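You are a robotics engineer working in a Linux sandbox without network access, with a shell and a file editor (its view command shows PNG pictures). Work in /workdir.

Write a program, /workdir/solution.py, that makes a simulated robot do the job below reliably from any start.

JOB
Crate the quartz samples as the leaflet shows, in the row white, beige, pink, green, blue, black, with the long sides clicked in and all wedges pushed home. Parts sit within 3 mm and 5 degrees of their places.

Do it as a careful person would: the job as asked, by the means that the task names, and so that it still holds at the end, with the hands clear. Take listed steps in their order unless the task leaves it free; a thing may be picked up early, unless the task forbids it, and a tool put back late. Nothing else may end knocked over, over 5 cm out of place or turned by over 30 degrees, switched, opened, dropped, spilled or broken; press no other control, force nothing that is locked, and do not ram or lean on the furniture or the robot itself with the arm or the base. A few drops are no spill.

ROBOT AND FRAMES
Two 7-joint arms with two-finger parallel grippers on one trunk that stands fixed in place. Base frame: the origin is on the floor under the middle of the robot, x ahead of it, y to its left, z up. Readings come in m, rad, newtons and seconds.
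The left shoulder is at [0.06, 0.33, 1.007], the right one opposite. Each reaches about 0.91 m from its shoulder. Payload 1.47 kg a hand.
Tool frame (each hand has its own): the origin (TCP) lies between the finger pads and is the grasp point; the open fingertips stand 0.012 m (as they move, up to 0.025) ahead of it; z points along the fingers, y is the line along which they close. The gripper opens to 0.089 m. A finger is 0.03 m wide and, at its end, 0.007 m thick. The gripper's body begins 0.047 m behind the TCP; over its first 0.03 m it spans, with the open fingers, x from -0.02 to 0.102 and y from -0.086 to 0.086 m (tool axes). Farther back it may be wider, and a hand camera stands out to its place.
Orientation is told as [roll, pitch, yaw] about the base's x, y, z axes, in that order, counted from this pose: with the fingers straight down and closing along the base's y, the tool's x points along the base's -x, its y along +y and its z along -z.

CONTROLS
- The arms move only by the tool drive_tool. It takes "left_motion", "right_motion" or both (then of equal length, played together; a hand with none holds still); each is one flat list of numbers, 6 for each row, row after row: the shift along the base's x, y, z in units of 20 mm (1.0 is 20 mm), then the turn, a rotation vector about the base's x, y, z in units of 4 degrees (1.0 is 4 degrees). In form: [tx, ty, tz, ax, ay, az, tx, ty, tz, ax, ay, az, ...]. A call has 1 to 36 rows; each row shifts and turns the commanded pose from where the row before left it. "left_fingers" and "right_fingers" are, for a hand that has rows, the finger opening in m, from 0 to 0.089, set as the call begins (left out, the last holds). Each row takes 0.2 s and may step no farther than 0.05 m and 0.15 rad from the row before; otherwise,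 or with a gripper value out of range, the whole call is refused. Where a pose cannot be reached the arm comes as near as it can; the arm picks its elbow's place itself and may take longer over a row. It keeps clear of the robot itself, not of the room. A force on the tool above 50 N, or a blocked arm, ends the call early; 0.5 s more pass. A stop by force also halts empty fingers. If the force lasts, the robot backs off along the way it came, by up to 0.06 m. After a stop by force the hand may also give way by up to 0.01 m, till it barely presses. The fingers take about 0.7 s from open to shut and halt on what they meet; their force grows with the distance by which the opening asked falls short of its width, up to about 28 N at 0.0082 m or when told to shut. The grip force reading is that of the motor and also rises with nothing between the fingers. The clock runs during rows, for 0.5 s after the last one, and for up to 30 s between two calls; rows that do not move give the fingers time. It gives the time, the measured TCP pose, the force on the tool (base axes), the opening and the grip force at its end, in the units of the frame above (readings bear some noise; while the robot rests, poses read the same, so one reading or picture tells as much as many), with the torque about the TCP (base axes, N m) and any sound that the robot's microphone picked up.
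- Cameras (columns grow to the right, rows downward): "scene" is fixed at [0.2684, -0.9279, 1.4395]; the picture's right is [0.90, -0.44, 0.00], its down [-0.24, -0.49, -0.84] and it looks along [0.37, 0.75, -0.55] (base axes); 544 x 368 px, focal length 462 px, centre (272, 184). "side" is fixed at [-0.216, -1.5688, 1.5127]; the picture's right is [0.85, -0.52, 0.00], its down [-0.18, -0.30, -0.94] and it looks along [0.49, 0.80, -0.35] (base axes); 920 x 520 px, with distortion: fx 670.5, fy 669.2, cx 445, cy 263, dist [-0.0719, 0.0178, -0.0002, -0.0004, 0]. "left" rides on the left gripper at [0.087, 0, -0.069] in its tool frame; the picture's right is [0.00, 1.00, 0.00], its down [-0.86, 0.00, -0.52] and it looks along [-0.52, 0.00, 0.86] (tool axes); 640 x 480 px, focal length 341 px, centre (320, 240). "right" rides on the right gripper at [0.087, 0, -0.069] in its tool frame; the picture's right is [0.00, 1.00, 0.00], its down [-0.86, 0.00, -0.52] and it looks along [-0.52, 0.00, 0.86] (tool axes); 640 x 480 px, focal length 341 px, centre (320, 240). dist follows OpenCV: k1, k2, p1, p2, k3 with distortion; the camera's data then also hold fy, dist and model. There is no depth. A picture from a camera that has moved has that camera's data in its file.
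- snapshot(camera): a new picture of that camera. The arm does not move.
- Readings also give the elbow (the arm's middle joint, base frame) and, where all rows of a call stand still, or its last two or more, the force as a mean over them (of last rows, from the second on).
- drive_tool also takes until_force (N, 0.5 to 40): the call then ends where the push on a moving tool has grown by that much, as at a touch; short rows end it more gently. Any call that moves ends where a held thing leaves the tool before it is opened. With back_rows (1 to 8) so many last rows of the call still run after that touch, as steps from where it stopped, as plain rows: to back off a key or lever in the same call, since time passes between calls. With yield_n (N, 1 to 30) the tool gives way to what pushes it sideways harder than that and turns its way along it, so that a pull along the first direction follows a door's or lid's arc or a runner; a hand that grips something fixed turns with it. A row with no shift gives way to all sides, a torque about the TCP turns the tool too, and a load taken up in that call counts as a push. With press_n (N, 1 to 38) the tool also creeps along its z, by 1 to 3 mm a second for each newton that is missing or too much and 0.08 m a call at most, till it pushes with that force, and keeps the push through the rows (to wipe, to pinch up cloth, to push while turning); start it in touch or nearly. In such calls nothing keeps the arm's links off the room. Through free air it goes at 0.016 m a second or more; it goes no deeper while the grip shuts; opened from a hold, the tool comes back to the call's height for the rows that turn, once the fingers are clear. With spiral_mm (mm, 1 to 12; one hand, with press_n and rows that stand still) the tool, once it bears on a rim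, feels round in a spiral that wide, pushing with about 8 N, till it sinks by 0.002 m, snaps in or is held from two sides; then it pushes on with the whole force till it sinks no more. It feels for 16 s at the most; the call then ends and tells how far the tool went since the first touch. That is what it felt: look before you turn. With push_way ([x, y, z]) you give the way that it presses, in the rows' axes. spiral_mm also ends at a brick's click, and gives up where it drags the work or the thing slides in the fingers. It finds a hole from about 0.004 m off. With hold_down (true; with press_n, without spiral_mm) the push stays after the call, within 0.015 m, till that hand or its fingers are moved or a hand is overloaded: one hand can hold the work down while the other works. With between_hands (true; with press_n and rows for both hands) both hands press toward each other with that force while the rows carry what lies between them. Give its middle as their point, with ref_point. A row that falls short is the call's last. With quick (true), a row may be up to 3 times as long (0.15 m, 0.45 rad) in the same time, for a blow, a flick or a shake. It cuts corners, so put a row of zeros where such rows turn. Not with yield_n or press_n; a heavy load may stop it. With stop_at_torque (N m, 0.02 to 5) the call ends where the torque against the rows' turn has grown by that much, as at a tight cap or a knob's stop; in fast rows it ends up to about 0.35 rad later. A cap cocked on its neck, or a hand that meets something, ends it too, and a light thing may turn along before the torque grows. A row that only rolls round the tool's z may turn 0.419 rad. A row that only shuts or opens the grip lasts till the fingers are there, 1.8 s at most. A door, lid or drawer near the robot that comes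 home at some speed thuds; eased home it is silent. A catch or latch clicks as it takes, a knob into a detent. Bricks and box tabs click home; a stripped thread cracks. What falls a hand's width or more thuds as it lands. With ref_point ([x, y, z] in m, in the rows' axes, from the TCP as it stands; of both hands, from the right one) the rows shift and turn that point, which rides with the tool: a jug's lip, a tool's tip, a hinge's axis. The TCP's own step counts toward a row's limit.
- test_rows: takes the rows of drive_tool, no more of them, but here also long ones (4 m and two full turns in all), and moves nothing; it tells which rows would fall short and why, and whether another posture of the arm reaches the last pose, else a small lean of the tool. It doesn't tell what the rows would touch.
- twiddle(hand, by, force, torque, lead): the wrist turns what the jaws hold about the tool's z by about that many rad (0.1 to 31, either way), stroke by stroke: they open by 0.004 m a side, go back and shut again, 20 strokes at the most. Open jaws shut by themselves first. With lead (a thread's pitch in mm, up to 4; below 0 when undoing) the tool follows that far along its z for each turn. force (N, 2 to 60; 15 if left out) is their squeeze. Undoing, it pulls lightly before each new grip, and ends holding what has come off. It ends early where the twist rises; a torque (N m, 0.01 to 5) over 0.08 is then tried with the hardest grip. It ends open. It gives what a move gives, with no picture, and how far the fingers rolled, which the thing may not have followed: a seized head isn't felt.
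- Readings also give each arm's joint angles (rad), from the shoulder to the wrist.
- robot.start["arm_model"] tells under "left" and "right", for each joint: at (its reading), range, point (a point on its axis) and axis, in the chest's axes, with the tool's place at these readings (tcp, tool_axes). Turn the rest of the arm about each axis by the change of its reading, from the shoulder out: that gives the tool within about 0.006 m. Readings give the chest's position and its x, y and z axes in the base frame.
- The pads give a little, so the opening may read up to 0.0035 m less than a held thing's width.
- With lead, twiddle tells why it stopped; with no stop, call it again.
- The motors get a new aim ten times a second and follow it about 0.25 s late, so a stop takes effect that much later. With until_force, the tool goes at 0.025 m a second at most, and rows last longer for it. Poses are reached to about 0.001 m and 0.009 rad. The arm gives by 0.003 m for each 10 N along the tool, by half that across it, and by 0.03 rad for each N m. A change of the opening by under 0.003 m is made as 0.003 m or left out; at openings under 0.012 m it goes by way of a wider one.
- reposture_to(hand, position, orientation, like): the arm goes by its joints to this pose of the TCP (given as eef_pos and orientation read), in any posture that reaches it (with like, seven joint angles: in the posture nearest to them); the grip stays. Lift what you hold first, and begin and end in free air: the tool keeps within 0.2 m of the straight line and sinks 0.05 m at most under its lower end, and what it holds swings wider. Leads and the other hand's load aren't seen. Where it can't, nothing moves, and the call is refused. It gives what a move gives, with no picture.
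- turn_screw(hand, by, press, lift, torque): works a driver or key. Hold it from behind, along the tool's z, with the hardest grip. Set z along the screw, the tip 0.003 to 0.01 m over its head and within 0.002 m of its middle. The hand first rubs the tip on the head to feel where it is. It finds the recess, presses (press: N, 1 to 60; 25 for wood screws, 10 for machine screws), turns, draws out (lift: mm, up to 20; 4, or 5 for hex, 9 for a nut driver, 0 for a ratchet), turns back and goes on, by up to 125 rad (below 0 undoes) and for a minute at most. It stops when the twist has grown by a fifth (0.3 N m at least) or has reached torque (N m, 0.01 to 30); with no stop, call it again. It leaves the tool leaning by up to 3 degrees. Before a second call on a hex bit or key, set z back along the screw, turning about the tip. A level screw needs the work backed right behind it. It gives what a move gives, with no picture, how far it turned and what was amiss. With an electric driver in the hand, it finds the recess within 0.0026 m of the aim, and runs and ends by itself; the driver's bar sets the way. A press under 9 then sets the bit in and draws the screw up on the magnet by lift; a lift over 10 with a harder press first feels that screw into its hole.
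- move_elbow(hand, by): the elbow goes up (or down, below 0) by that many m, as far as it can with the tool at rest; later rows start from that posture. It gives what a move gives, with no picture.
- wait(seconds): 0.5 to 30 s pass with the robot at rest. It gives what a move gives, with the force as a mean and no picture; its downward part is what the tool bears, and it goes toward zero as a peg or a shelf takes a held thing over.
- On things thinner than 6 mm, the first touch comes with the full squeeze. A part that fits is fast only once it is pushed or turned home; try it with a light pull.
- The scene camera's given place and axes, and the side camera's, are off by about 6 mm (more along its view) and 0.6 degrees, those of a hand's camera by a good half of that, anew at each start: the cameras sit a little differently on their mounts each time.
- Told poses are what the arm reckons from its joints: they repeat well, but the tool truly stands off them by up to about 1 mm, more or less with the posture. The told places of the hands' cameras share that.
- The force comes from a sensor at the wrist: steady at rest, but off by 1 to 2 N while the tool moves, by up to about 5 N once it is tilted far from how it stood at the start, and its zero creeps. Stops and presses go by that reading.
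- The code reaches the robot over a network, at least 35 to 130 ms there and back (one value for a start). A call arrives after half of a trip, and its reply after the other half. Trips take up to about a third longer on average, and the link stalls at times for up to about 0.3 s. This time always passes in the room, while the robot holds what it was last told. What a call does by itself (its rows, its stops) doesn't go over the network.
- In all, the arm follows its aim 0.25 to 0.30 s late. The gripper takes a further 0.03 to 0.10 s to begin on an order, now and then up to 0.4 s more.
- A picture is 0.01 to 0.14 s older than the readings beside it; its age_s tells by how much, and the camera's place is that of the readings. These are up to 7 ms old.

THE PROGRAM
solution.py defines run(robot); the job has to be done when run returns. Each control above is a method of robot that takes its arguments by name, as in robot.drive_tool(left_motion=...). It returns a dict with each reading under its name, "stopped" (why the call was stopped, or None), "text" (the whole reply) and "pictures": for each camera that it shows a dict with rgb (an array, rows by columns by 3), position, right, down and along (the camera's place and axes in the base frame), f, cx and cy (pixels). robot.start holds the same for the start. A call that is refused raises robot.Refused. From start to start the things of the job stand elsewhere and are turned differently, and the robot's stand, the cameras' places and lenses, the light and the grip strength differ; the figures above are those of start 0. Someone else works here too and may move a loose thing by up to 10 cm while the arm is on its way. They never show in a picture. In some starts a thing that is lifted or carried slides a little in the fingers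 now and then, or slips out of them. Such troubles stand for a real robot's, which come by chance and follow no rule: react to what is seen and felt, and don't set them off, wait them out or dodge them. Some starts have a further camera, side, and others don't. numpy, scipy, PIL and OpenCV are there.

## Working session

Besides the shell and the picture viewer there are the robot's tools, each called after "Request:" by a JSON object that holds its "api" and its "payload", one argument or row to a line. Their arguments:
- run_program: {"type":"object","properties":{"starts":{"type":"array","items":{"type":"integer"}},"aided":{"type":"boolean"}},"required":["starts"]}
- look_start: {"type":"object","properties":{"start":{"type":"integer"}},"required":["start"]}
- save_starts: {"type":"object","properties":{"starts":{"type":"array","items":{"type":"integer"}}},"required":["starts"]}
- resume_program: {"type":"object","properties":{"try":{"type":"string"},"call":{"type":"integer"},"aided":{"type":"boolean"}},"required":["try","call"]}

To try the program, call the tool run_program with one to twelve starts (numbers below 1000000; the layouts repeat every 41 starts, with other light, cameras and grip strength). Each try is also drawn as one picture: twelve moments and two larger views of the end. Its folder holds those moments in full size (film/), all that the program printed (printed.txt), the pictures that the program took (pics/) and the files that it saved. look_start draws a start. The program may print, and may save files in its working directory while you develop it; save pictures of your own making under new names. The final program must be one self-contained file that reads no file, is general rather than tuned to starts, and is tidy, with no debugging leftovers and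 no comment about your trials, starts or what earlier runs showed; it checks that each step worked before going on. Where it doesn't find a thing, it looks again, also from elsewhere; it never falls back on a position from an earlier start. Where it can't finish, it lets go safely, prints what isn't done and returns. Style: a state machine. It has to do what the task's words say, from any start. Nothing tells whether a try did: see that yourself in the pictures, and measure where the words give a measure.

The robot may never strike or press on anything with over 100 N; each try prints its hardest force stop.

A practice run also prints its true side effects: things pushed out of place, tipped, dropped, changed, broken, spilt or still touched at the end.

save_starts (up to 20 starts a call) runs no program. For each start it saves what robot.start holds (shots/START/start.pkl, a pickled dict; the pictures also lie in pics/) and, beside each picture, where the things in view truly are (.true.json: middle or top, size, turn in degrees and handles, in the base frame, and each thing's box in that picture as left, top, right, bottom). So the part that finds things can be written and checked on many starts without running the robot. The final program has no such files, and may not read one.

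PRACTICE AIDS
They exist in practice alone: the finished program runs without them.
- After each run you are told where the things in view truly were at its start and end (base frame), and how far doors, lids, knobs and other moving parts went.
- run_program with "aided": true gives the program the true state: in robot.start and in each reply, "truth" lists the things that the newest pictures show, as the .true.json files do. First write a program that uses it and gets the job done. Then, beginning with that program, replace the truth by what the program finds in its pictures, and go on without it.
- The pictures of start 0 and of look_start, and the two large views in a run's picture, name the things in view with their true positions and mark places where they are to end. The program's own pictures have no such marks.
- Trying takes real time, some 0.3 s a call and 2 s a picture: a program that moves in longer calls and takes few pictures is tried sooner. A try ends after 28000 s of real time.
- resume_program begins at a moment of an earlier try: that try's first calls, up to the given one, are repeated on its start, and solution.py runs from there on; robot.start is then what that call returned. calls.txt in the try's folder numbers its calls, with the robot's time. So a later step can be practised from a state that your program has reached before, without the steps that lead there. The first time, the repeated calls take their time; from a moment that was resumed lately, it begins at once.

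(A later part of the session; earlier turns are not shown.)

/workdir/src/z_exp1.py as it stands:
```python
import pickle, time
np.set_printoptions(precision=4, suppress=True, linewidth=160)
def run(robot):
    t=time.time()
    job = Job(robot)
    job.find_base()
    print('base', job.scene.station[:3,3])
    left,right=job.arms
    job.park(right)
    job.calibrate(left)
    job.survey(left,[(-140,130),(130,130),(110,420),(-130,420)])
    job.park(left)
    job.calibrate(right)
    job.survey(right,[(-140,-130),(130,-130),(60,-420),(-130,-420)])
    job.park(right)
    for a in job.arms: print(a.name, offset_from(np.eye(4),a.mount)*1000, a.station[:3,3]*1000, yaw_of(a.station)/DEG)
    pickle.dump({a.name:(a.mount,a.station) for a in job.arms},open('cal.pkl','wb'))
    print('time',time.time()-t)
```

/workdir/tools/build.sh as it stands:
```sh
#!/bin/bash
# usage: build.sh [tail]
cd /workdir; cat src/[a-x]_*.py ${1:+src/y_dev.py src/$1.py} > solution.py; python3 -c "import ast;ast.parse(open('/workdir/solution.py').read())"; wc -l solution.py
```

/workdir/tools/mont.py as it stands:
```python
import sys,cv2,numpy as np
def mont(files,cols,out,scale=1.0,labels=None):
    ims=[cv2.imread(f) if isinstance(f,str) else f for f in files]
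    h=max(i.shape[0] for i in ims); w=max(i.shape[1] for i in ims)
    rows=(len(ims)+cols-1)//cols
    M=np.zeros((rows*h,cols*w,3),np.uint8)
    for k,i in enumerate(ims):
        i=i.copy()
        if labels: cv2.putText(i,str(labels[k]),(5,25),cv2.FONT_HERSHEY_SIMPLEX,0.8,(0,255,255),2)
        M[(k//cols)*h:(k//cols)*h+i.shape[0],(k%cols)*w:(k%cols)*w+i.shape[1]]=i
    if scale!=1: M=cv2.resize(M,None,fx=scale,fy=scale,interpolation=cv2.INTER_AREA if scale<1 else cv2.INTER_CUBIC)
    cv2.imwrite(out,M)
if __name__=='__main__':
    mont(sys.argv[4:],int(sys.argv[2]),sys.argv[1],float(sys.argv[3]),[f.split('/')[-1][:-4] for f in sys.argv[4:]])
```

View /workdir/runs/008_start8/film.png

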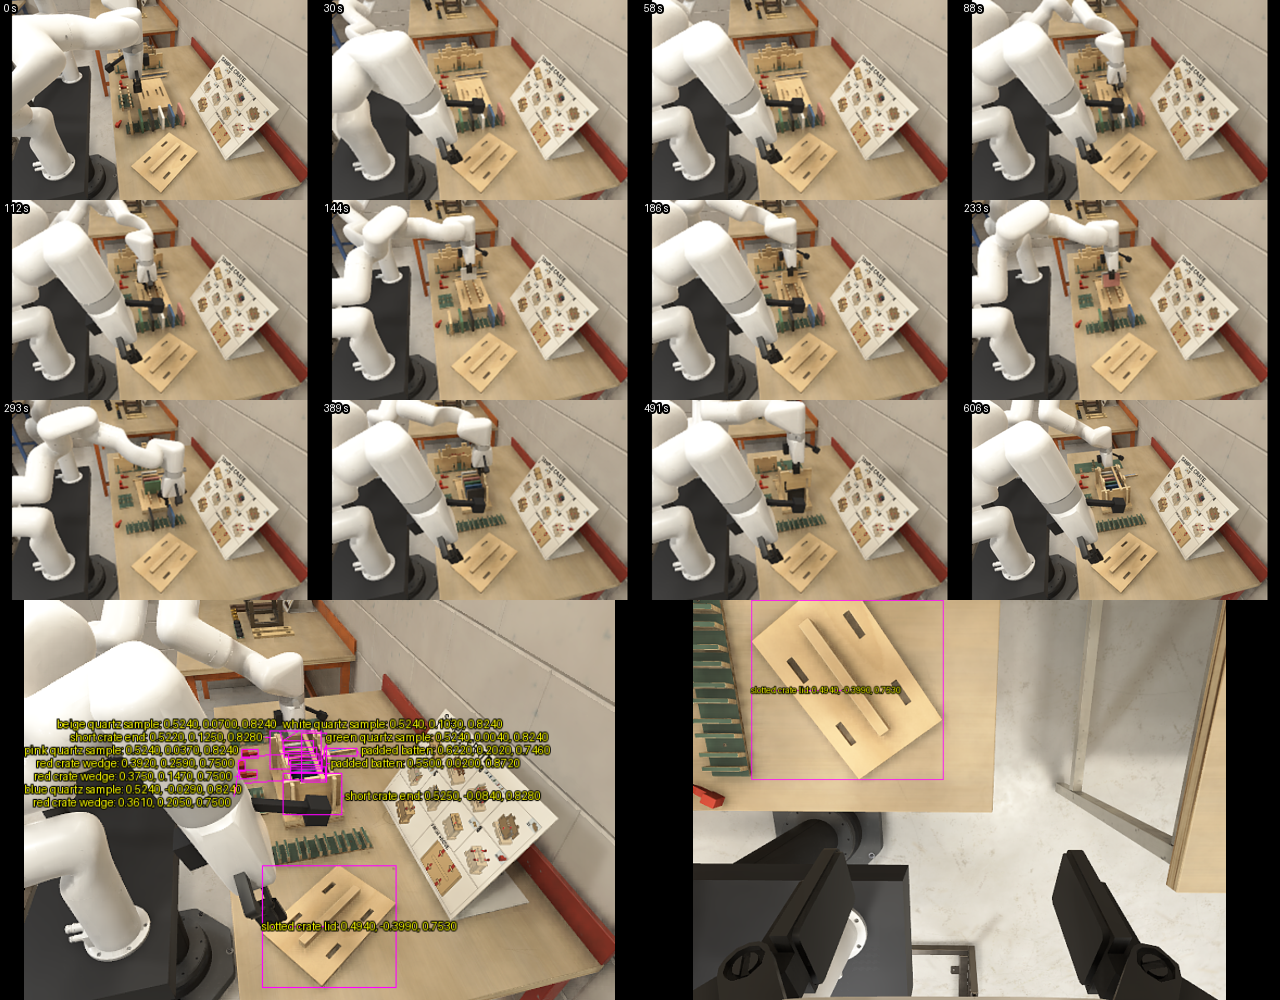

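```bash
cd /workdir; grep -v "^   #" /tmp/p.txt | sed -n '30,75p' | cut -c1-150; sed -n '288,490p' /tmp/p.txt | grep -v "rows=2 {} " | cut -c1-250
```

```text
plan left 0.0 [  0.     0.    76.38   0.   180.     0.  ] 0.036000000000000004
pre fit [ 0.34 -0.66 -0.12  0.03 -0.   -0.1 ] 0.75507146161863 53 [0.24 0.26 0.61 0.35 0.   0.24]
grasp off [ 0.16 -0.41  0.23  0.15 -0.11  0.25]
hand fit [ 1.64  1.55  0.24  0.48 -0.29 -0.17] 0.828731438336704 47 [0.18 0.27 0.21 0.18 0.13 0.4 ]
base fit [ 0.26  0.11  0.12 -0.    0.   -0.04] 0.884992514691907 119 [0.08 0.12 0.16 0.   0.   0.08]
hover [-0.07  0.6  27.11  0.2  -0.06  0.07]
down [-0.72 -0.09 -0.19  0.2  -0.18  0.18]
after fit [ 0.1  -0.19 -0.74  0.16  0.15  0.25] 0.8650961433556811 53 [0.27 0.31 0.46 0.43 0.22 0.24]
===== pink sample real 195
plan right 0.0 [  0.     0.    76.38   0.   180.     0.  ] 0.036000000000000004
pre fit [ 0.8  -0.19 -0.01  0.12  0.   -0.  ] 0.8130531227714923 55 [0.27 0.23 0.63 0.31 0.   0.23]
grasp off [ 0.37  0.15 -0.87  0.01 -0.17  0.18]
hand fit [ 0.48  1.17 -0.11  0.25  0.18  0.01] 0.8927896900477006 47 [0.22 0.2  0.26 0.18 0.15 0.32]
base fit [-0.31 -0.16 -0.02 -0.    0.   -0.01] 0.891904761514694 103 [0.09 0.14 0.19 0.   0.   0.07]
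hover [-0.25  0.11 27.38 -0.04 -0.17 -0.05]
down [-0.4   0.27 -0.32  0.07 -0.05 -0.05]
after fit [-0.41  0.03 -0.56  0.2   0.4  -0.  ] 0.8021539882794149 59 [0.34 0.23 0.53 0.31 0.26 0.26]
===== green sample real 235
plan left 0.0 [  0.     0.    76.38   0.   180.     0.  ] 0.036000000000000004
pre fit [ 0.98 -0.66 -0.06  0.03 -0.    0.01] 0.714728515417196 53 [0.28 0.25 0.63 0.37 0.   0.19]
grasp off [ 0.27 -0.22  0.69  0.32  0.11 -0.03]
hand fit [ 1.24  1.3   0.28  0.49  0.24 -0.19] 0.7901426050671163 47 [0.19 0.31 0.22 0.19 0.12 0.45]
base fit [ 0.13  0.34 -0.1  -0.    0.    0.02] 0.8015931993748282 86 [0.09 0.14 0.2  0.   0.   0.07]
hover [-0.61 -0.24 26.51 -0.03  0.18  0.16]
down [-0.01 -0.54  0.11 -0.03  0.18  0.22]
after fit [-0.32 -0.2  -0.23  0.12 -0.39  0.16] 0.887072050625055 51 [0.28 0.36 0.47 0.5  0.22 0.26]
===== blue sample real 273
plan right 0.0 [  0.     0.    76.38   0.   180.     0.  ] 0.036000000000000004
pre fit [ 0.54 -0.12 -0.38  0.08  0.    0.  ] 0.7788717717421114 55 [0.34 0.25 0.44 0.34 0.   0.22]
grasp off [ 0.14 -0.16  0.77 -0.03 -0.17 -0.04]
hand fit [ 0.3   0.63  0.76  0.44  0.31 -0.02] 0.840860625832844 47 [0.23 0.34 0.26 0.19 0.16 0.51]
base fit [-0.11  0.38  0.22 -0.    0.    0.01] 0.8766564637959505 72 [0.1  0.14 0.28 0.   0.   0.08]
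hover [ 0.66 -0.73 27.38 -0.25 -0.09  0.22]
down [ 0.56 -0.43  0.38 -0.25 -0.09  0.22]
after fit [ 0.71  0.49 -0.39  0.42 -0.31  0.42] 0.8224289949593903 56 [0.32 0.27 0.56 0.37 0.24 0.26]
===== black sample real 311
plan right 0.0 [  0.     0.    76.38   0.   180.     0.  ] 0.036000000000000004
pre fit [ 0.15 -0.34 -0.2  -0.01 -0.    0.1 ] 0.7041161939986389 55 [0.28 0.25 0.45 0.37 0.   0.23]
grasp off [ 0.5  -0.27  0.45 -0.01 -0.23  0.05]
hand fit [ 1.73  0.04 -0.19  0.04  0.   -0.2 ] 0.7014204045893458 47 [0.54 0.32 0.55 0.29 0.35 0.48]
base fit [-0.28  0.14 -0.01 -0.    0.   -0.02] 0.837472342507067 66 [0.13 0.13 0.31 0.   0.   0.1 ]
hover [-0.73  0.41 26.9  -0.07  0.11 -0.21]
down [-0.73 -0.09 -0.6  -0.07  0.11 -0.21]
after fit [-1.34  0.79 -1.06  0.2  -0.26  0.05] 0.7979508181984479 54 [0.34 0.32 0.54 0.48 0.25 0.24]
===== far long side real 342
plan left 0.5181138390135636 [ -7.38   0.   126.41 179.56   0.   -12.56] 0.033
===== far long side real 342
plan left 0.5181138390135636 [ -7.38   0.   126.41 179.56   0.   -12.56] 0.033
   #215 t=366.7 r rows=17 {'right_fingers': 0.089} pos=[ 361.6 -559.9 1099.5] F=[-0.2, 0.2, 0.0] T=[-0.04, -0.01, 0.03] w=88.8 g=0.0 J7=-1.04  
   #216 t=369.3 l rows=10 {'left_fingers': 0.033} pos=[500.1 373.2 932.4] F=[0.7, -0.3, 0.0] T=[0.05, 0.08, 0.0] w=32.9 g=0.0 J7=-0.33  
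   #217 snapshot {'camera': 'left'}
pre fit [-0.12 -0.11  0.1  -0.08  0.   -0.  ] 0.849798806131704 114 [0.13 0.22 0.24 0.19 0.   0.06]
   #218 t=370.3 l rows=1 {} pos=[500.3 374.  931.3] F=[0.5, -0.2, 0.1] T=[0.02, 0.07, 0.0] w=32.9 g=0.0 J7=-0.33  
   #219 t=373.4 l rows=12 {'until_force': 6} pos=[492.1 374.1 872.6] F=[0.5, -0.3, 0.2] T=[0.04, 0.07, 0.0] w=32.9 g=0.1 J7=-0.39  
   #224 t=379.2 l rows=3 {'left_fingers': 0.0} pos=[491.2 373.4 872.8] F=[0.1, 0.3, 0.2] T=[0.04, 0.08, 0.01] w=9.2 g=27.7 J7=-0.39  
grasp off [-0.64  0.31 -0.14 -0.13  0.04  0.16]
   #225 t=380.6 l rows=4 {} pos=[491.1 373.5 900.5] F=[0.6, -0.5, -1.5] T=[0.06, 0.09, -0.02] w=8.7 g=28.1 J7=-0.35  
   #226 t=388.7 l rows=35 {} pos=[577.8  27.  907.5] F=[0.1, -0.4, -1.9] T=[0.08, 0.02, 0.0] w=8.7 g=28.4 J7=-1.30  
   #231 snapshot {'camera': 'left'}
hand fit [ 0.38  0.55  0.53  0.31  0.41 -0.14] 0.6904161868512529 56 [0.13 0.13 0.19 0.21 0.18 0.08]
base fit [ 0.08 -0.    0.24 -0.    0.    0.02] 0.8963205131243955 16 [0.19 1.   0.49 0.   0.   0.18]
hover [ 0.19 -0.27 16.   -0.09 -0.05  0.25]
   #234 t=396.8 l rows=7 {'until_force': 5} pos=[577.7  28.6 900.9] F=[0.5, -0.2, -1.7] T=[0.04, 0.05, 0.01] w=8.7 g=27.6 J7=-1.30 stopped in row 5 (left hand): FORCE 
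down [-0.74  0.08  9.79  0.03  0.    0.23]
   #235 t=399.9 l rows=2 {'press_n': 10, 'spiral_mm': 3, 'push_way': [0, 0, -1]} pos=[578.5  28.3 892.7] F=[-0.5, 0.1, 0.5] T=[0.03, -0.02, 0.01] w=8.7 g=27.6 J7=-1.30 stopped in row 2 (left hand): it sank and bears again, or is held from two sides; 
spiral [-1.2   0.22  1.54 -0.26  0.35  0.04]
   #236 t=403.6 l rows=15 {'until_force': 36} pos=[578.6  28.5 891.5] F=[-9.3, 3.5, 19.6] T=[0.24, 0.15, -0.05] w=8.7 g=27.8 J7=-1.30   | heard: snap
pressed [-1.4   0.43  0.34 -0.2   0.35 -0.02]
rest [-1.4   0.43  0.34 -0.2   0.35 -0.02]
   #238 t=408.3 l rows=15 {'until_force': np.float64(23.7)} pos=[578.3  28.5 891.5] F=[0.2, -0.1, -2.3] T=[0.04, -0.15, -0.06] w=8.7 g=27.5 J7=-1.29  
pulled [-1.4   0.13  0.34 -0.2   0.35 -0.02]
   #239 t=409.5 l rows=3 {} pos=[578.3  28.5 891.5] F=[0.5, 1.7, -3.0] T=[0.24, -0.08, -0.03] w=8.7 g=27.8 J7=-1.29  
back [-1.4   0.13  0.34 -0.2   0.35 -0.02]
   #240 t=411.0 l rows=3 {'left_fingers': 0.014000000000000002} pos=[577.9  28.  892.8] F=[0.1, 0.0, -0.3] T=[0.01, 0.0, 0.01] w=13.6 g=0.0 J7=-1.30  
   #241 t=412.8 l rows=6 {} pos=[577.9  20.8 951.6] F=[0.2, -0.3, -0.5] T=[0.04, 0.01, 0.0] w=13.6 g=0.0 J7=-1.27  
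   #242 snapshot {'camera': 'left'}
after fit [-1.27 -0.25 -0.29 -0.26  0.36  0.04] 0.7496719122106765 116 [0.6  0.25 0.47 0.22 0.34 0.07]
===== near long side real 395
plan left 0.5181138390135942 [  7.38   0.   126.41 179.56   0.    12.56] 0.033
   #243 t=418.9 l rows=22 {'left_fingers': 0.033} pos=[498.8 417.6 931.8] F=[0.0, -0.3, 0.0] T=[0.03, 0.0, 0.01] w=32.4 g=0.2 J7=-0.57  
   #244 snapshot {'camera': 'left'}
pre fit [ 0.04 -0.22  0.27 -0.15 -0.   -0.02] 0.8466068383957728 152 [0.11 0.2  0.18 0.19 0.   0.05]
   #245 t=419.9 l rows=1 {} pos=[498.1 418.7 931.8] F=[0.0, -0.4, 0.2] T=[0.04, 0.0, 0.01] w=32.4 g=0.0 J7=-0.57  
   #246 t=422.9 l rows=12 {'until_force': 6} pos=[506.7 418.6 873.9] F=[0.0, -0.4, 0.4] T=[0.06, 0.01, 0.02] w=32.4 g=0.0 J7=-0.48  
   #251 t=428.8 l rows=3 {'left_fingers': 0.0} pos=[506.7 419.  872.4] F=[0.3, -0.3, -0.1] T=[0.08, 0.03, 0.01] w=9.2 g=27.9 J7=-0.49  
grasp off [-0.11 -0.24  0.33 -0.    0.19 -0.12]
   #252 t=430.2 l rows=4 {} pos=[506.6 419.6 900.6] F=[0.1, -0.4, -1.5] T=[0.05, 0.0, 0.01] w=9.2 g=28.1 J7=-0.51  
   #253 t=438.5 l rows=36 {} pos=[463.7   6.6 907.9] F=[0.7, -0.6, -1.2] T=[0.08, 0.11, -0.02] w=8.7 g=28.1 J7=-1.41  
   #259 snapshot {'camera': 'left'}
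hand fit [ 1.45 -0.05 -0.1   0.   -0.3  -0.09] 0.5365005288157273 61 [0.18 0.14 0.31 0.23 0.15 0.12]
base fit [ 0.2   0.   -0.03  0.    0.    0.06] 0.9821636696206977 13 [0.27 1.   0.99 0.   0.   0.17]
hover [-0.24  0.01 15.89  0.23 -0.01  0.16]
   #262 t=448.0 l rows=7 {'until_force': 5} pos=[471.   12.1 893.1] F=[0.9, 0.0, 0.1] T=[0.03, 0.13, -0.02] w=8.7 g=27.6 J7=-1.44 stopped in row 7 (left hand): FORCE 
down [ 0.31  0.82  1.88  0.23 -0.13  0.16]
   #263 t=451.7 l rows=15 {'until_force': 36} pos=[471.2  13.1 891.2] F=[-8.3, 5.4, 22.3] T=[0.15, 0.26, -0.14] w=8.7 g=28.2 J7=-1.44   | heard: snap
pressed [-0.56  0.89 -0.02  0.17 -0.19  0.15]
rest [-0.56  0.89 -0.02  0.17 -0.19  0.15]
   #265 t=456.4 l rows=15 {'until_force': np.float64(26.7)} pos=[471.1  13.1 891.2] F=[2.9, 1.4, -3.9] T=[-0.14, 0.11, -0.1] w=8.7 g=27.8 J7=-1.44  
pulled [-0.56  0.79 -0.02  0.17 -0.19  0.15]
back [-0.84  0.15  0.09 -0.17 -0.02  0.1 ]
   #267 t=459.3 l rows=3 {'left_fingers': 0.014000000000000002} pos=[471.2  13.1 891.2] F=[0.7, -0.4, 0.5] T=[0.07, 0.1, -0.02] w=13.6 g=0.1 J7=-1.44  
   #268 t=461.0 l rows=5 {} pos=[470.5  20.  953. ] F=[0.8, -0.4, 0.7] T=[0.06, 0.1, -0.02] w=13.6 g=0.0 J7=-1.35  
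   #269 snapshot {'camera': 'left'}
after fit [-2.07  0.18 -2.18 -0.17  0.61  0.08] 0.7154043028922393 152 [0.14 0.23 0.34 0.22 0.13 0.06]
===== right end real 456
plan left 0.7427053082187971 [  0.     0.   113.83 180.     0.     0.  ] 0.033
   #270 t=466.2 l rows=21 {'left_fingers': 0.033} pos=[587.  328.3 919.3] F=[0.6, 0.0, 0.1] T=[-0.01, 0.09, -0.01] w=32.4 g=0.0 J7=-0.52  
   #271 snapshot {'camera': 'left'}
pre fit [-0.13  0.43 -0.06  0.04  0.   -0.01] 0.8408359332260364 128 [0.16 0.37 0.31 0.43 0.   0.09]
   #272 t=467.2 l rows=1 {} pos=[587.2 328.4 920.5] F=[0.3, -0.1, -0.1] T=[0.02, 0.04, 0.0] w=32.4 g=0.0 J7=-0.51  
   #273 t=470.4 l rows=13 {'until_force': 6} pos=[587.1 328.7 858.3] F=[0.6, -0.4, 0.0] T=[0.06, 0.07, 0.0] w=32.4 g=0.1 J7=-0.56  
   #278 t=476.3 l rows=3 {'left_fingers': 0.0} pos=[587.2 329.2 859.7] F=[0.5, -0.4, 0.1] T=[0.03, 0.1, -0.01] w=8.7 g=27.4 J7=-0.56  
grasp off [ 0.04 -0.24  0.14  0.14  0.11 -0.02]
   #279 t=477.8 l rows=4 {} pos=[587.4 329.7 887.9] F=[0.4, -0.5, -0.9] T=[0.07, 0.06, 0.0] w=8.7 g=28.4 J7=-0.54  
   #280 t=483.7 l rows=26 {} pos=[524.  -86.7 998.7] F=[0.3, -0.5, -0.5] T=[0.06, 0.05, 0.0] w=8.7 g=27.6 J7=0.31  
   #285 snapshot {'camera': 'left'}
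hand fit [ 0.08 -1.26  0.31 -0.12 -0.14 -0.24] 0.6975521033031944 70 [0.1  0.25 0.18 0.62 0.11 0.21]
base fit [ 0.24  0.4   0.02 -0.    0.    0.07] 0.9180018550900954 48 [0.15 0.25 0.89 0.   0.   0.11]
hover [ -0.17   0.58 108.46  -0.23   0.15  -0.  ]
   #290 t=500.1 l rows=36 {'until_force': 5} pos=[524.7 -84.4 893.6] F=[0.5, -0.3, -0.7] T=[0.05, 0.08, 0.0] w=8.7 g=28.3 J7=0.24  
   #291 t=501.1 l rows=2 {'until_force': 5} pos=[524.9 -84.4 889.8] F=[1.0, -0.8, 1.8] T=[-0.03, 0.1, 0.02] w=8.7 g=27.8 J7=0.24  
down [ 0.67 -0.24  0.36 -0.34 -0.02 -0.  ]
   #292 t=502.6 l rows=3 {'left_fingers': 0.014000000000000002} pos=[523.9 -84.4 887.7] F=[0.4, -0.2, 0.1] T=[0.03, 0.05, 0.0] w=14.0 g=0.0 J7=0.24  
   #293 t=504.2 l rows=5 {} pos=[524.1 -84.  947.9] F=[0.6, -0.1, -0.3] T=[0.01, 0.1, 0.0] w=14.5 g=0.1 J7=0.27  
   #294 snapshot {'camera': 'left'}
after fit [ 0.7   0.09  0.22 -0.05 -0.03  0.14] 0.7780070003358333 128 [0.21 0.67 0.34 0.79 0.18 0.12]
===== left end real 498
plan left 0.65 [  0.     0.   113.83 180.     0.     0.  ] 0.033
   #295 t=509.2 l rows=20 {'left_fingers': 0.033} pos=[410.9 328.9 919.8] F=[0.6, 0.0, 0.3] T=[-0.01, 0.08, 0.01] w=33.1 g=0.0 J7=-0.56  
   #296 snapshot {'camera': 'left'}
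pre fit [ 0.22  0.35  0.32  0.02 -0.   -0.02] 0.8138449764959842 128 [0.14 0.38 0.28 0.44 0.   0.1 ]
   #297 t=510.2 l rows=1 {} pos=[411.7 328.8 919.9] F=[0.4, -0.3, 0.1] T=[0.04, 0.06, 0.0] w=33.1 g=0.0 J7=-0.57  
   #298 t=513.2 l rows=12 {'until_force': 6} pos=[412.2 328.7 860.4] F=[0.3, -0.3, 0.2] T=[0.03, 0.05, 0.0] w=33.1 g=0.0 J7=-0.58  
   #301 t=517.0 l rows=3 {'left_fingers': 0.0} pos=[411.6 329.1 860. ] F=[0.3, -0.5, 0.0] T=[0.03, 0.02, 0.0] w=9.2 g=28.1 J7=-0.58  
grasp off [ 0.09 -0.08  0.22  0.1   0.11 -0.14]
   #302 t=518.4 l rows=4 {} pos=[411.6 328.3 888.8] F=[0.5, -0.4, -0.8] T=[0.04, 0.07, -0.01] w=8.7 g=27.9 J7=-0.57  
   #303 t=521.9 l rows=14 {} pos=[524.7 123.6 997.9] F=[0.6, -0.5, -0.6] T=[0.05, 0.09, 0.0] w=8.7 g=28.0 J7=-0.07  
   #305 snapshot {'camera': 'left'}
hand fit [-0.27 -1.11  0.34 -0.08 -0.12 -0.42] 0.7598923959975441 72 [0.11 0.24 0.18 0.61 0.13 0.2 ]
base fit [ 0.51 -0.28  0.07 -0.    0.    0.  ] 0.7957374792472764 48 [0.19 0.26 0.99 0.   0.   0.12]
hover [ -0.06  -0.8  109.17  -0.31   0.1    0.34]
   #310 t=532.5 l rows=36 {'until_force': 5} pos=[525.2 124.5 939.8] F=[0.4, -0.1, -0.9] T=[0.01, 0.06, -0.02] w=9.2 g=28.3 J7=-0.10 stopped in row 23 (left hand): FORCE 
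down [ 0.23 -0.2  50.47 -0.31  0.1   0.22]
   #311 t=543.1 l rows=2 {'press_n': 10, 'spiral_mm': 3, 'push_way': [0, 0, -1]} pos=[522.  124.7 889.8] F=[-1.1, 1.4, 1.2] T=[0.05, 0.06, -0.05] w=8.7 g=27.4 J7=-0.12 stopped in row 2 (left hand): it sank and bears again, or is held from two sides; 
spiral [-1.38  0.47  0.46 -0.07 -0.7   0.33]
   #312 t=544.6 l rows=3 {'left_fingers': 0.014000000000000002} pos=[522.2 124.7 889.8] F=[0.3, -0.3, 0.1] T=[0.05, 0.03, 0.0] w=14.5 g=0.2 J7=-0.12  
   #313 t=546.4 l rows=6 {} pos=[522.  124.5 950.3] F=[0.4, -0.2, -0.2] T=[0.03, 0.05, -0.01] w=14.5 g=0.0 J7=-0.08  
   #314 snapshot {'camera': 'left'}
after fit [-2.23  0.51  0.02 -0.25 -0.04  0.74] 0.8023769187094363 128 [0.37 0.7  0.41 0.81 0.29 0.11]
===== far batten real 549
plan left 0.5185494704784407 [  0.     0.    26.88 180.     0.     0.  ] 0.036000000000000004
   #315 t=551.2 l rows=12 {'left_fingers': 0.036000000000000004} pos=[574.4 248.8 826.5] F=[0.6, -0.3, 0.0] T=[0.04, 0.09, 0.0] w=36.3 g=0.1 J7=-0.40  
   #316 snapshot {'camera': 'left'}
pre fit [-1.09 -1.27 -0.12  0.01 -0.   -0.15] 0.8228604455293418 43 [1.08 0.13 0.66 0.5  0.   0.11]
   #317 t=552.2 l rows=1 {} pos=[574.1 247.8 826.9] F=[0.3, -0.2, 0.1] T=[0.03, 0.04, 0.01] w=36.3 g=0.0 J7=-0.39  
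   #318 t=555.4 l rows=13 {'until_force': 6} pos=[574.2 247.8 766.8] F=[0.5, -0.4, 0.3] T=[0.06, 0.08, 0.0] w=36.3 g=0.1 J7=-0.46  
   #319 t=557.1 l rows=3 {'left_fingers': 0.0} pos=[574.4 248.2 766.8] F=[0.1, -0.3, 0.1] T=[0.05, 0.02, 0.0] w=12.0 g=27.8 J7=-0.46  
grasp off [ 0.48 -0.48 -0.04 -0.41 -0.17  0.08]
   #320 t=557.9 l rows=1 {} pos=[574.2 248.1 772.7] F=[0.5, -0.1, -0.3] T=[0.01, 0.08, -0.01] w=12.0 g=27.7 J7=-0.46  
   #321 t=564.3 l rows=28 {} pos=[550.6  17.7 912. ] F=[0.4, -0.1, -0.1] T=[0.01, 0.06, 0.0] w=12.0 g=27.5 J7=-1.35  
   #326 snapshot {'camera': 'left'}
hand fit [-0.25  0.04 -0.09  0.    0.53 -0.12] 0.9501563482522671 19 [4.   0.19 1.31 0.69 1.36 0.13]
base fit [0. 0. 0. 0. 0. 0.] 0.0 0 [1.  1.  1.  0.  0.  0.3]
hover [ 0.06 -0.42 19.41 -0.11 -0.05  0.21]
   #331 t=574.9 l rows=8 {'until_force': 5} pos=[550.1  17.4 897.7] F=[0.5, -0.1, 0.1] T=[-0.01, 0.06, 0.01] w=12.0 g=27.7 J7=-1.35 stopped in row 8 (left hand): FORCE 
down [0.52 0.08 5.62 0.12 0.47 0.5 ]
   #332 t=583.8 l rows=2 {'press_n': 10, 'spiral_mm': 3, 'push_way': [0, 0, -1]} pos=[549.2  19.4 890.5] F=[0.5, 0.0, 0.0] T=[-0.03, 0.07, -0.02] w=12.0 g=28.9 J7=-1.34 stopped in row 2 (left hand): it sank and bears again, or is held from two sides;
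spiral [-1.75 -0.96 -1.57 -0.18  1.04  0.79]
   #333 t=585.2 l rows=3 {'left_fingers': 0.017} pos=[549.3  19.5 890.5] F=[0.2, -0.2, 0.0] T=[0.03, 0.03, -0.01] w=17.3 g=0.1 J7=-1.34  
   #334 t=587.1 l rows=6 {} pos=[549.3  19.3 950.4] F=[0.5, -0.1, -0.3] T=[0.01, 0.08, 0.0] w=17.3 g=0.0 J7=-1.29  
   #335 snapshot {'camera': 'left'}
after fit [-0.35 -0.87 -1.36  0.1   0.07  0.95] 0.8851009226516391 42 [2.37 0.26 1.38 1.89 0.72 0.1 ]
===== near batten real 606
plan left 0.7372931922599487 [  0.     0.    26.88   0.   180.     0.  ] 0.028
   #336 t=594.7 l rows=28 {'left_fingers': 0.028} pos=[548.4 201.1 826.7] F=[0.5, 0.0, 0.1] T=[0.0, 0.08, 0.0] w=28.1 g=0.0 J7=-0.27  
   #337 snapshot {'camera': 'left'}
pre fit [ 1.03  0.77 -0.09 -0.01 -0.   -0.1 ] 0.7813486681066236 43 [1.05 0.13 0.66 0.5  0.   0.11]
   #338 t=595.6 l rows=1 {} pos=[546.4 200.4 826.9] F=[0.6, 0.0, 0.0] T=[-0.02, 0.09, 0.0] w=28.1 g=0.1 J7=-0.27  
   #339 t=598.8 l rows=13 {'until_force': 6} pos=[547.  199.8 779.9] F=[0.4, -0.2, 0.9] T=[0.01, 0.07, -0.01] w=28.3 g=0.1 J7=-0.31 stopped in row 13 (left hand): FORCE 
   #340 t=600.0 l rows=3 {} pos=[548.7 198.  770.9] F=[1.4, -3.0, 6.5] T=[-0.06, 0.14, 0.01] w=30.4 g=2.5 J7=-0.33  
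   #342 t=603.1 l rows=3 {'left_fingers': 0.0} pos=[547.  200.2 767. ] F=[0.8, -3.2, 9.9] T=[0.01, 0.03, 0.06] w=31.3 g=21.4 J7=-0.33  
grasp off [ 0.01 -0.01 -0.21  0.11  0.29 -0.03]
   #343 t=604.8 l rows=1 {} pos=[546.8 200.4 775.9] F=[-2.4, -3.1, 15.2] T=[-0.07, 0.26, 0.1] w=10.3 g=26.9 J7=-0.33  
   #344 t=606.2 l rows=35 {} pos=[532.3 206.6 796.7] F=[0.7, 0.1, 0.2] T=[-0.01, 0.1, 0.0] w=0.0 g=0.1 J7=-0.28 stopped in row 4 (left hand): the held thing left the tool; the commanded pose is now the measured one 
Traceback (most recent call last):
  File "solution.py", line 1187, in run
    job.travel(arm,hover@arm.grasp); arm.settle(hover@arm.grasp,inverse(arm.grasp)[:3,3])
    ~~~~~~~~~~^^^^^^^^^^^^^^^^^^^^^
  File "solution.py", line 1067, in travel
    raise Trouble(f"stopped on the way: {arm.stopped}")
<run_path>.Trouble: stopped on the way: stopped in row 4 (left hand): the held thing left the tool; the commanded pose is now the measured one
```

```bash
cd /workdir; ls runs/008_start8/ runs/008_start8/film | head -80; python3 tools/mont.py view/m.png 3 0.5 runs/008_start8/ov_{316,326,335,337,231,242}*.jpg; tail -12 runs/008_start8/calls.txt | cut -c1-200
```

```text
runs/008_start8/:
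calls.txt
film
film.png
ov_025_pre.jpg
ov_039_hover.jpg
ov_047_after.jpg
ov_049_pre.jpg
ov_060_hover.jpg
ov_067_after.jpg
ov_070_pre.jpg
ov_084_hover.jpg
ov_090_after.jpg
ov_093_pre.jpg
ov_107_hover.jpg
ov_115_after.jpg
ov_118_pre.jpg
ov_132_hover.jpg
ov_140_after.jpg
ov_143_pre.jpg
ov_157_hover.jpg
ov_165_after.jpg
ov_168_pre.jpg
ov_182_hover.jpg
ov_190_after.jpg
ov_192_pre.jpg
ov_206_hover.jpg
ov_214_after.jpg
ov_217_pre.jpg
ov_231_hover.jpg
ov_242_after.jpg
ov_244_pre.jpg
ov_259_hover.jpg
ov_269_after.jpg
ov_271_pre.jpg
ov_285_hover.jpg
ov_294_after.jpg
ov_296_pre.jpg
ov_305_hover.jpg
ov_314_after.jpg
ov_316_pre.jpg
ov_326_hover.jpg
ov_335_after.jpg
ov_337_pre.jpg
pics
printed.txt
solution.py

runs/008_start8/film:
00_0s.png
01_30s.png
02_58s.png
03_88s.png
04_112s.png
05_144s.png
06_186s.png
07_233s.png
08_293s.png
09_389s.png
10_491s.png
11_606s.png
333 585.2 s drive_tool
334 587.1 s drive_tool
335 587.2 s snapshot
336 594.7 s drive_tool
337 594.8 s snapshot
338 595.6 s drive_tool
339 598.8 s drive_tool
340 600.0 s drive_tool
341 601.6 s drive_tool
342 603.1 s drive_tool
343 604.8 s drive_tool
344 606.2 s drive_tool
```

View /workdir/view/m.png

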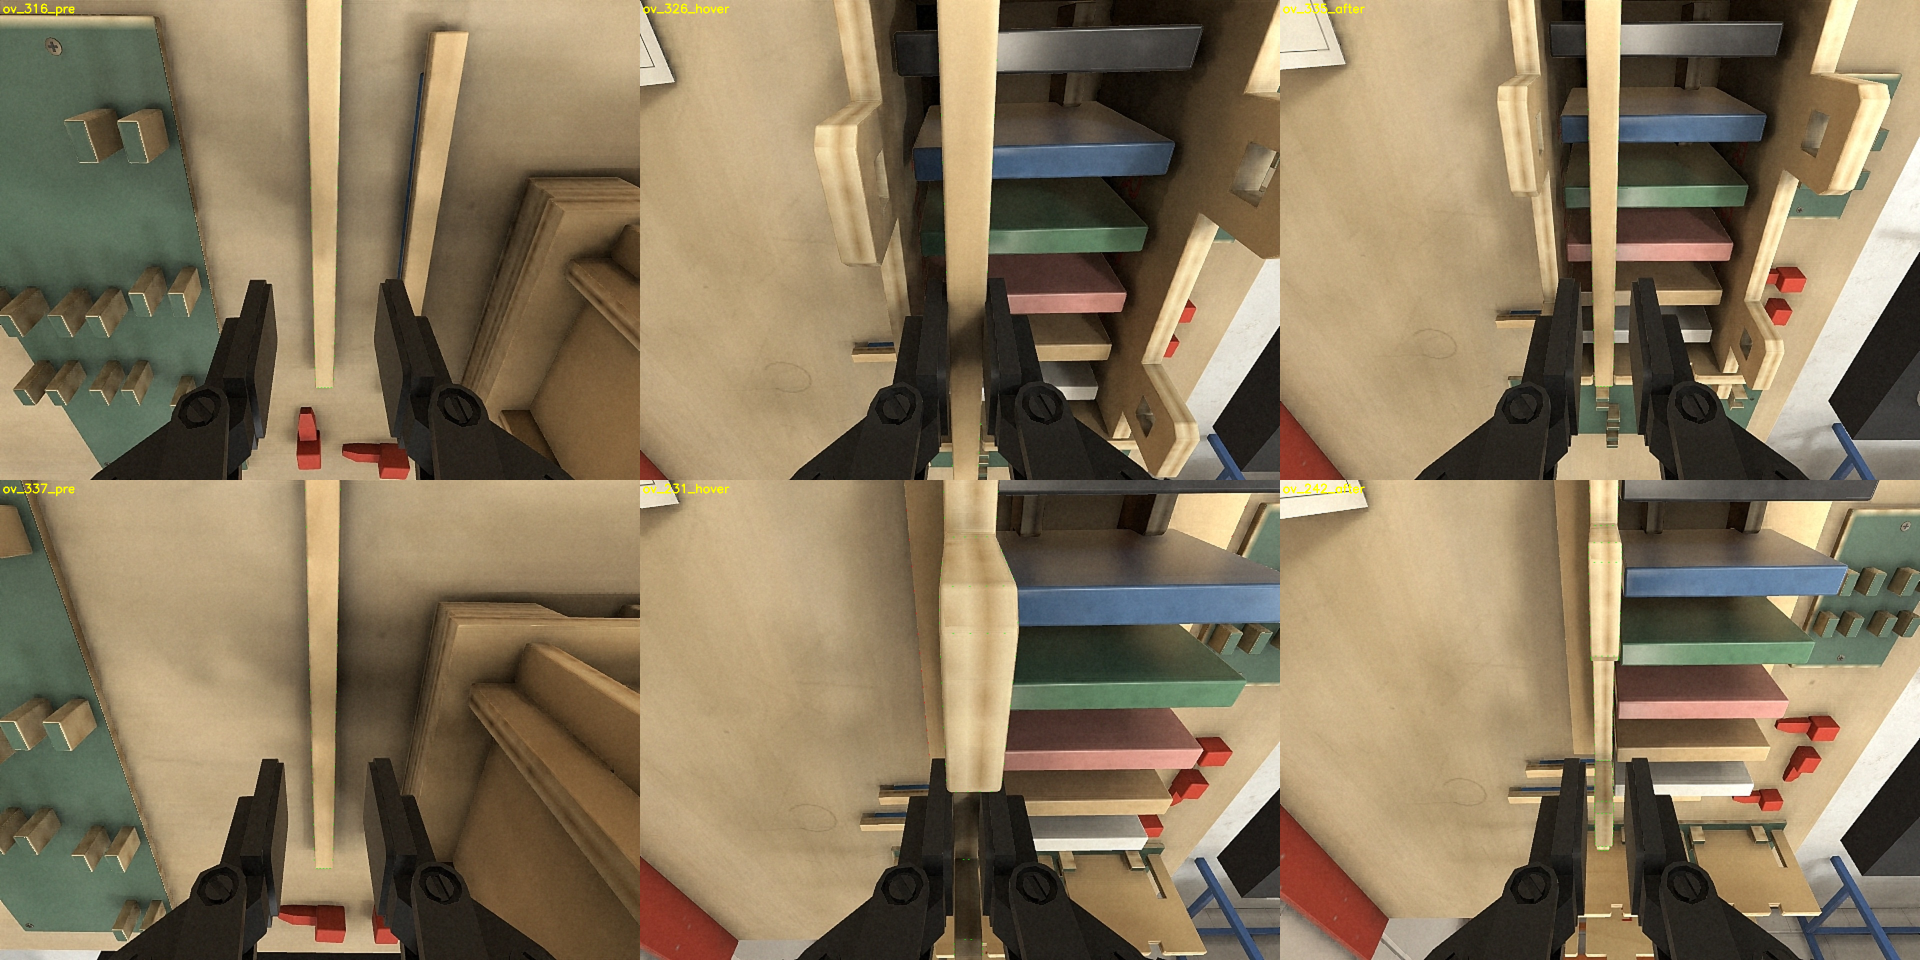

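```bash
cd /workdir; sed -i 's/\[(-140,130),(130,130),(110,420),(-130,420)\]/[(-70,160),(140,130),(120,430),(-70,450)]/; s/\[(-140,-130),(130,-130),(60,-420),(-130,-420)\]/[(-70,-140),(150,-130),(20,-430)]/' src/z_exp1.py; tools/build.sh z_exp1
```

```text
1168 solution.py
```

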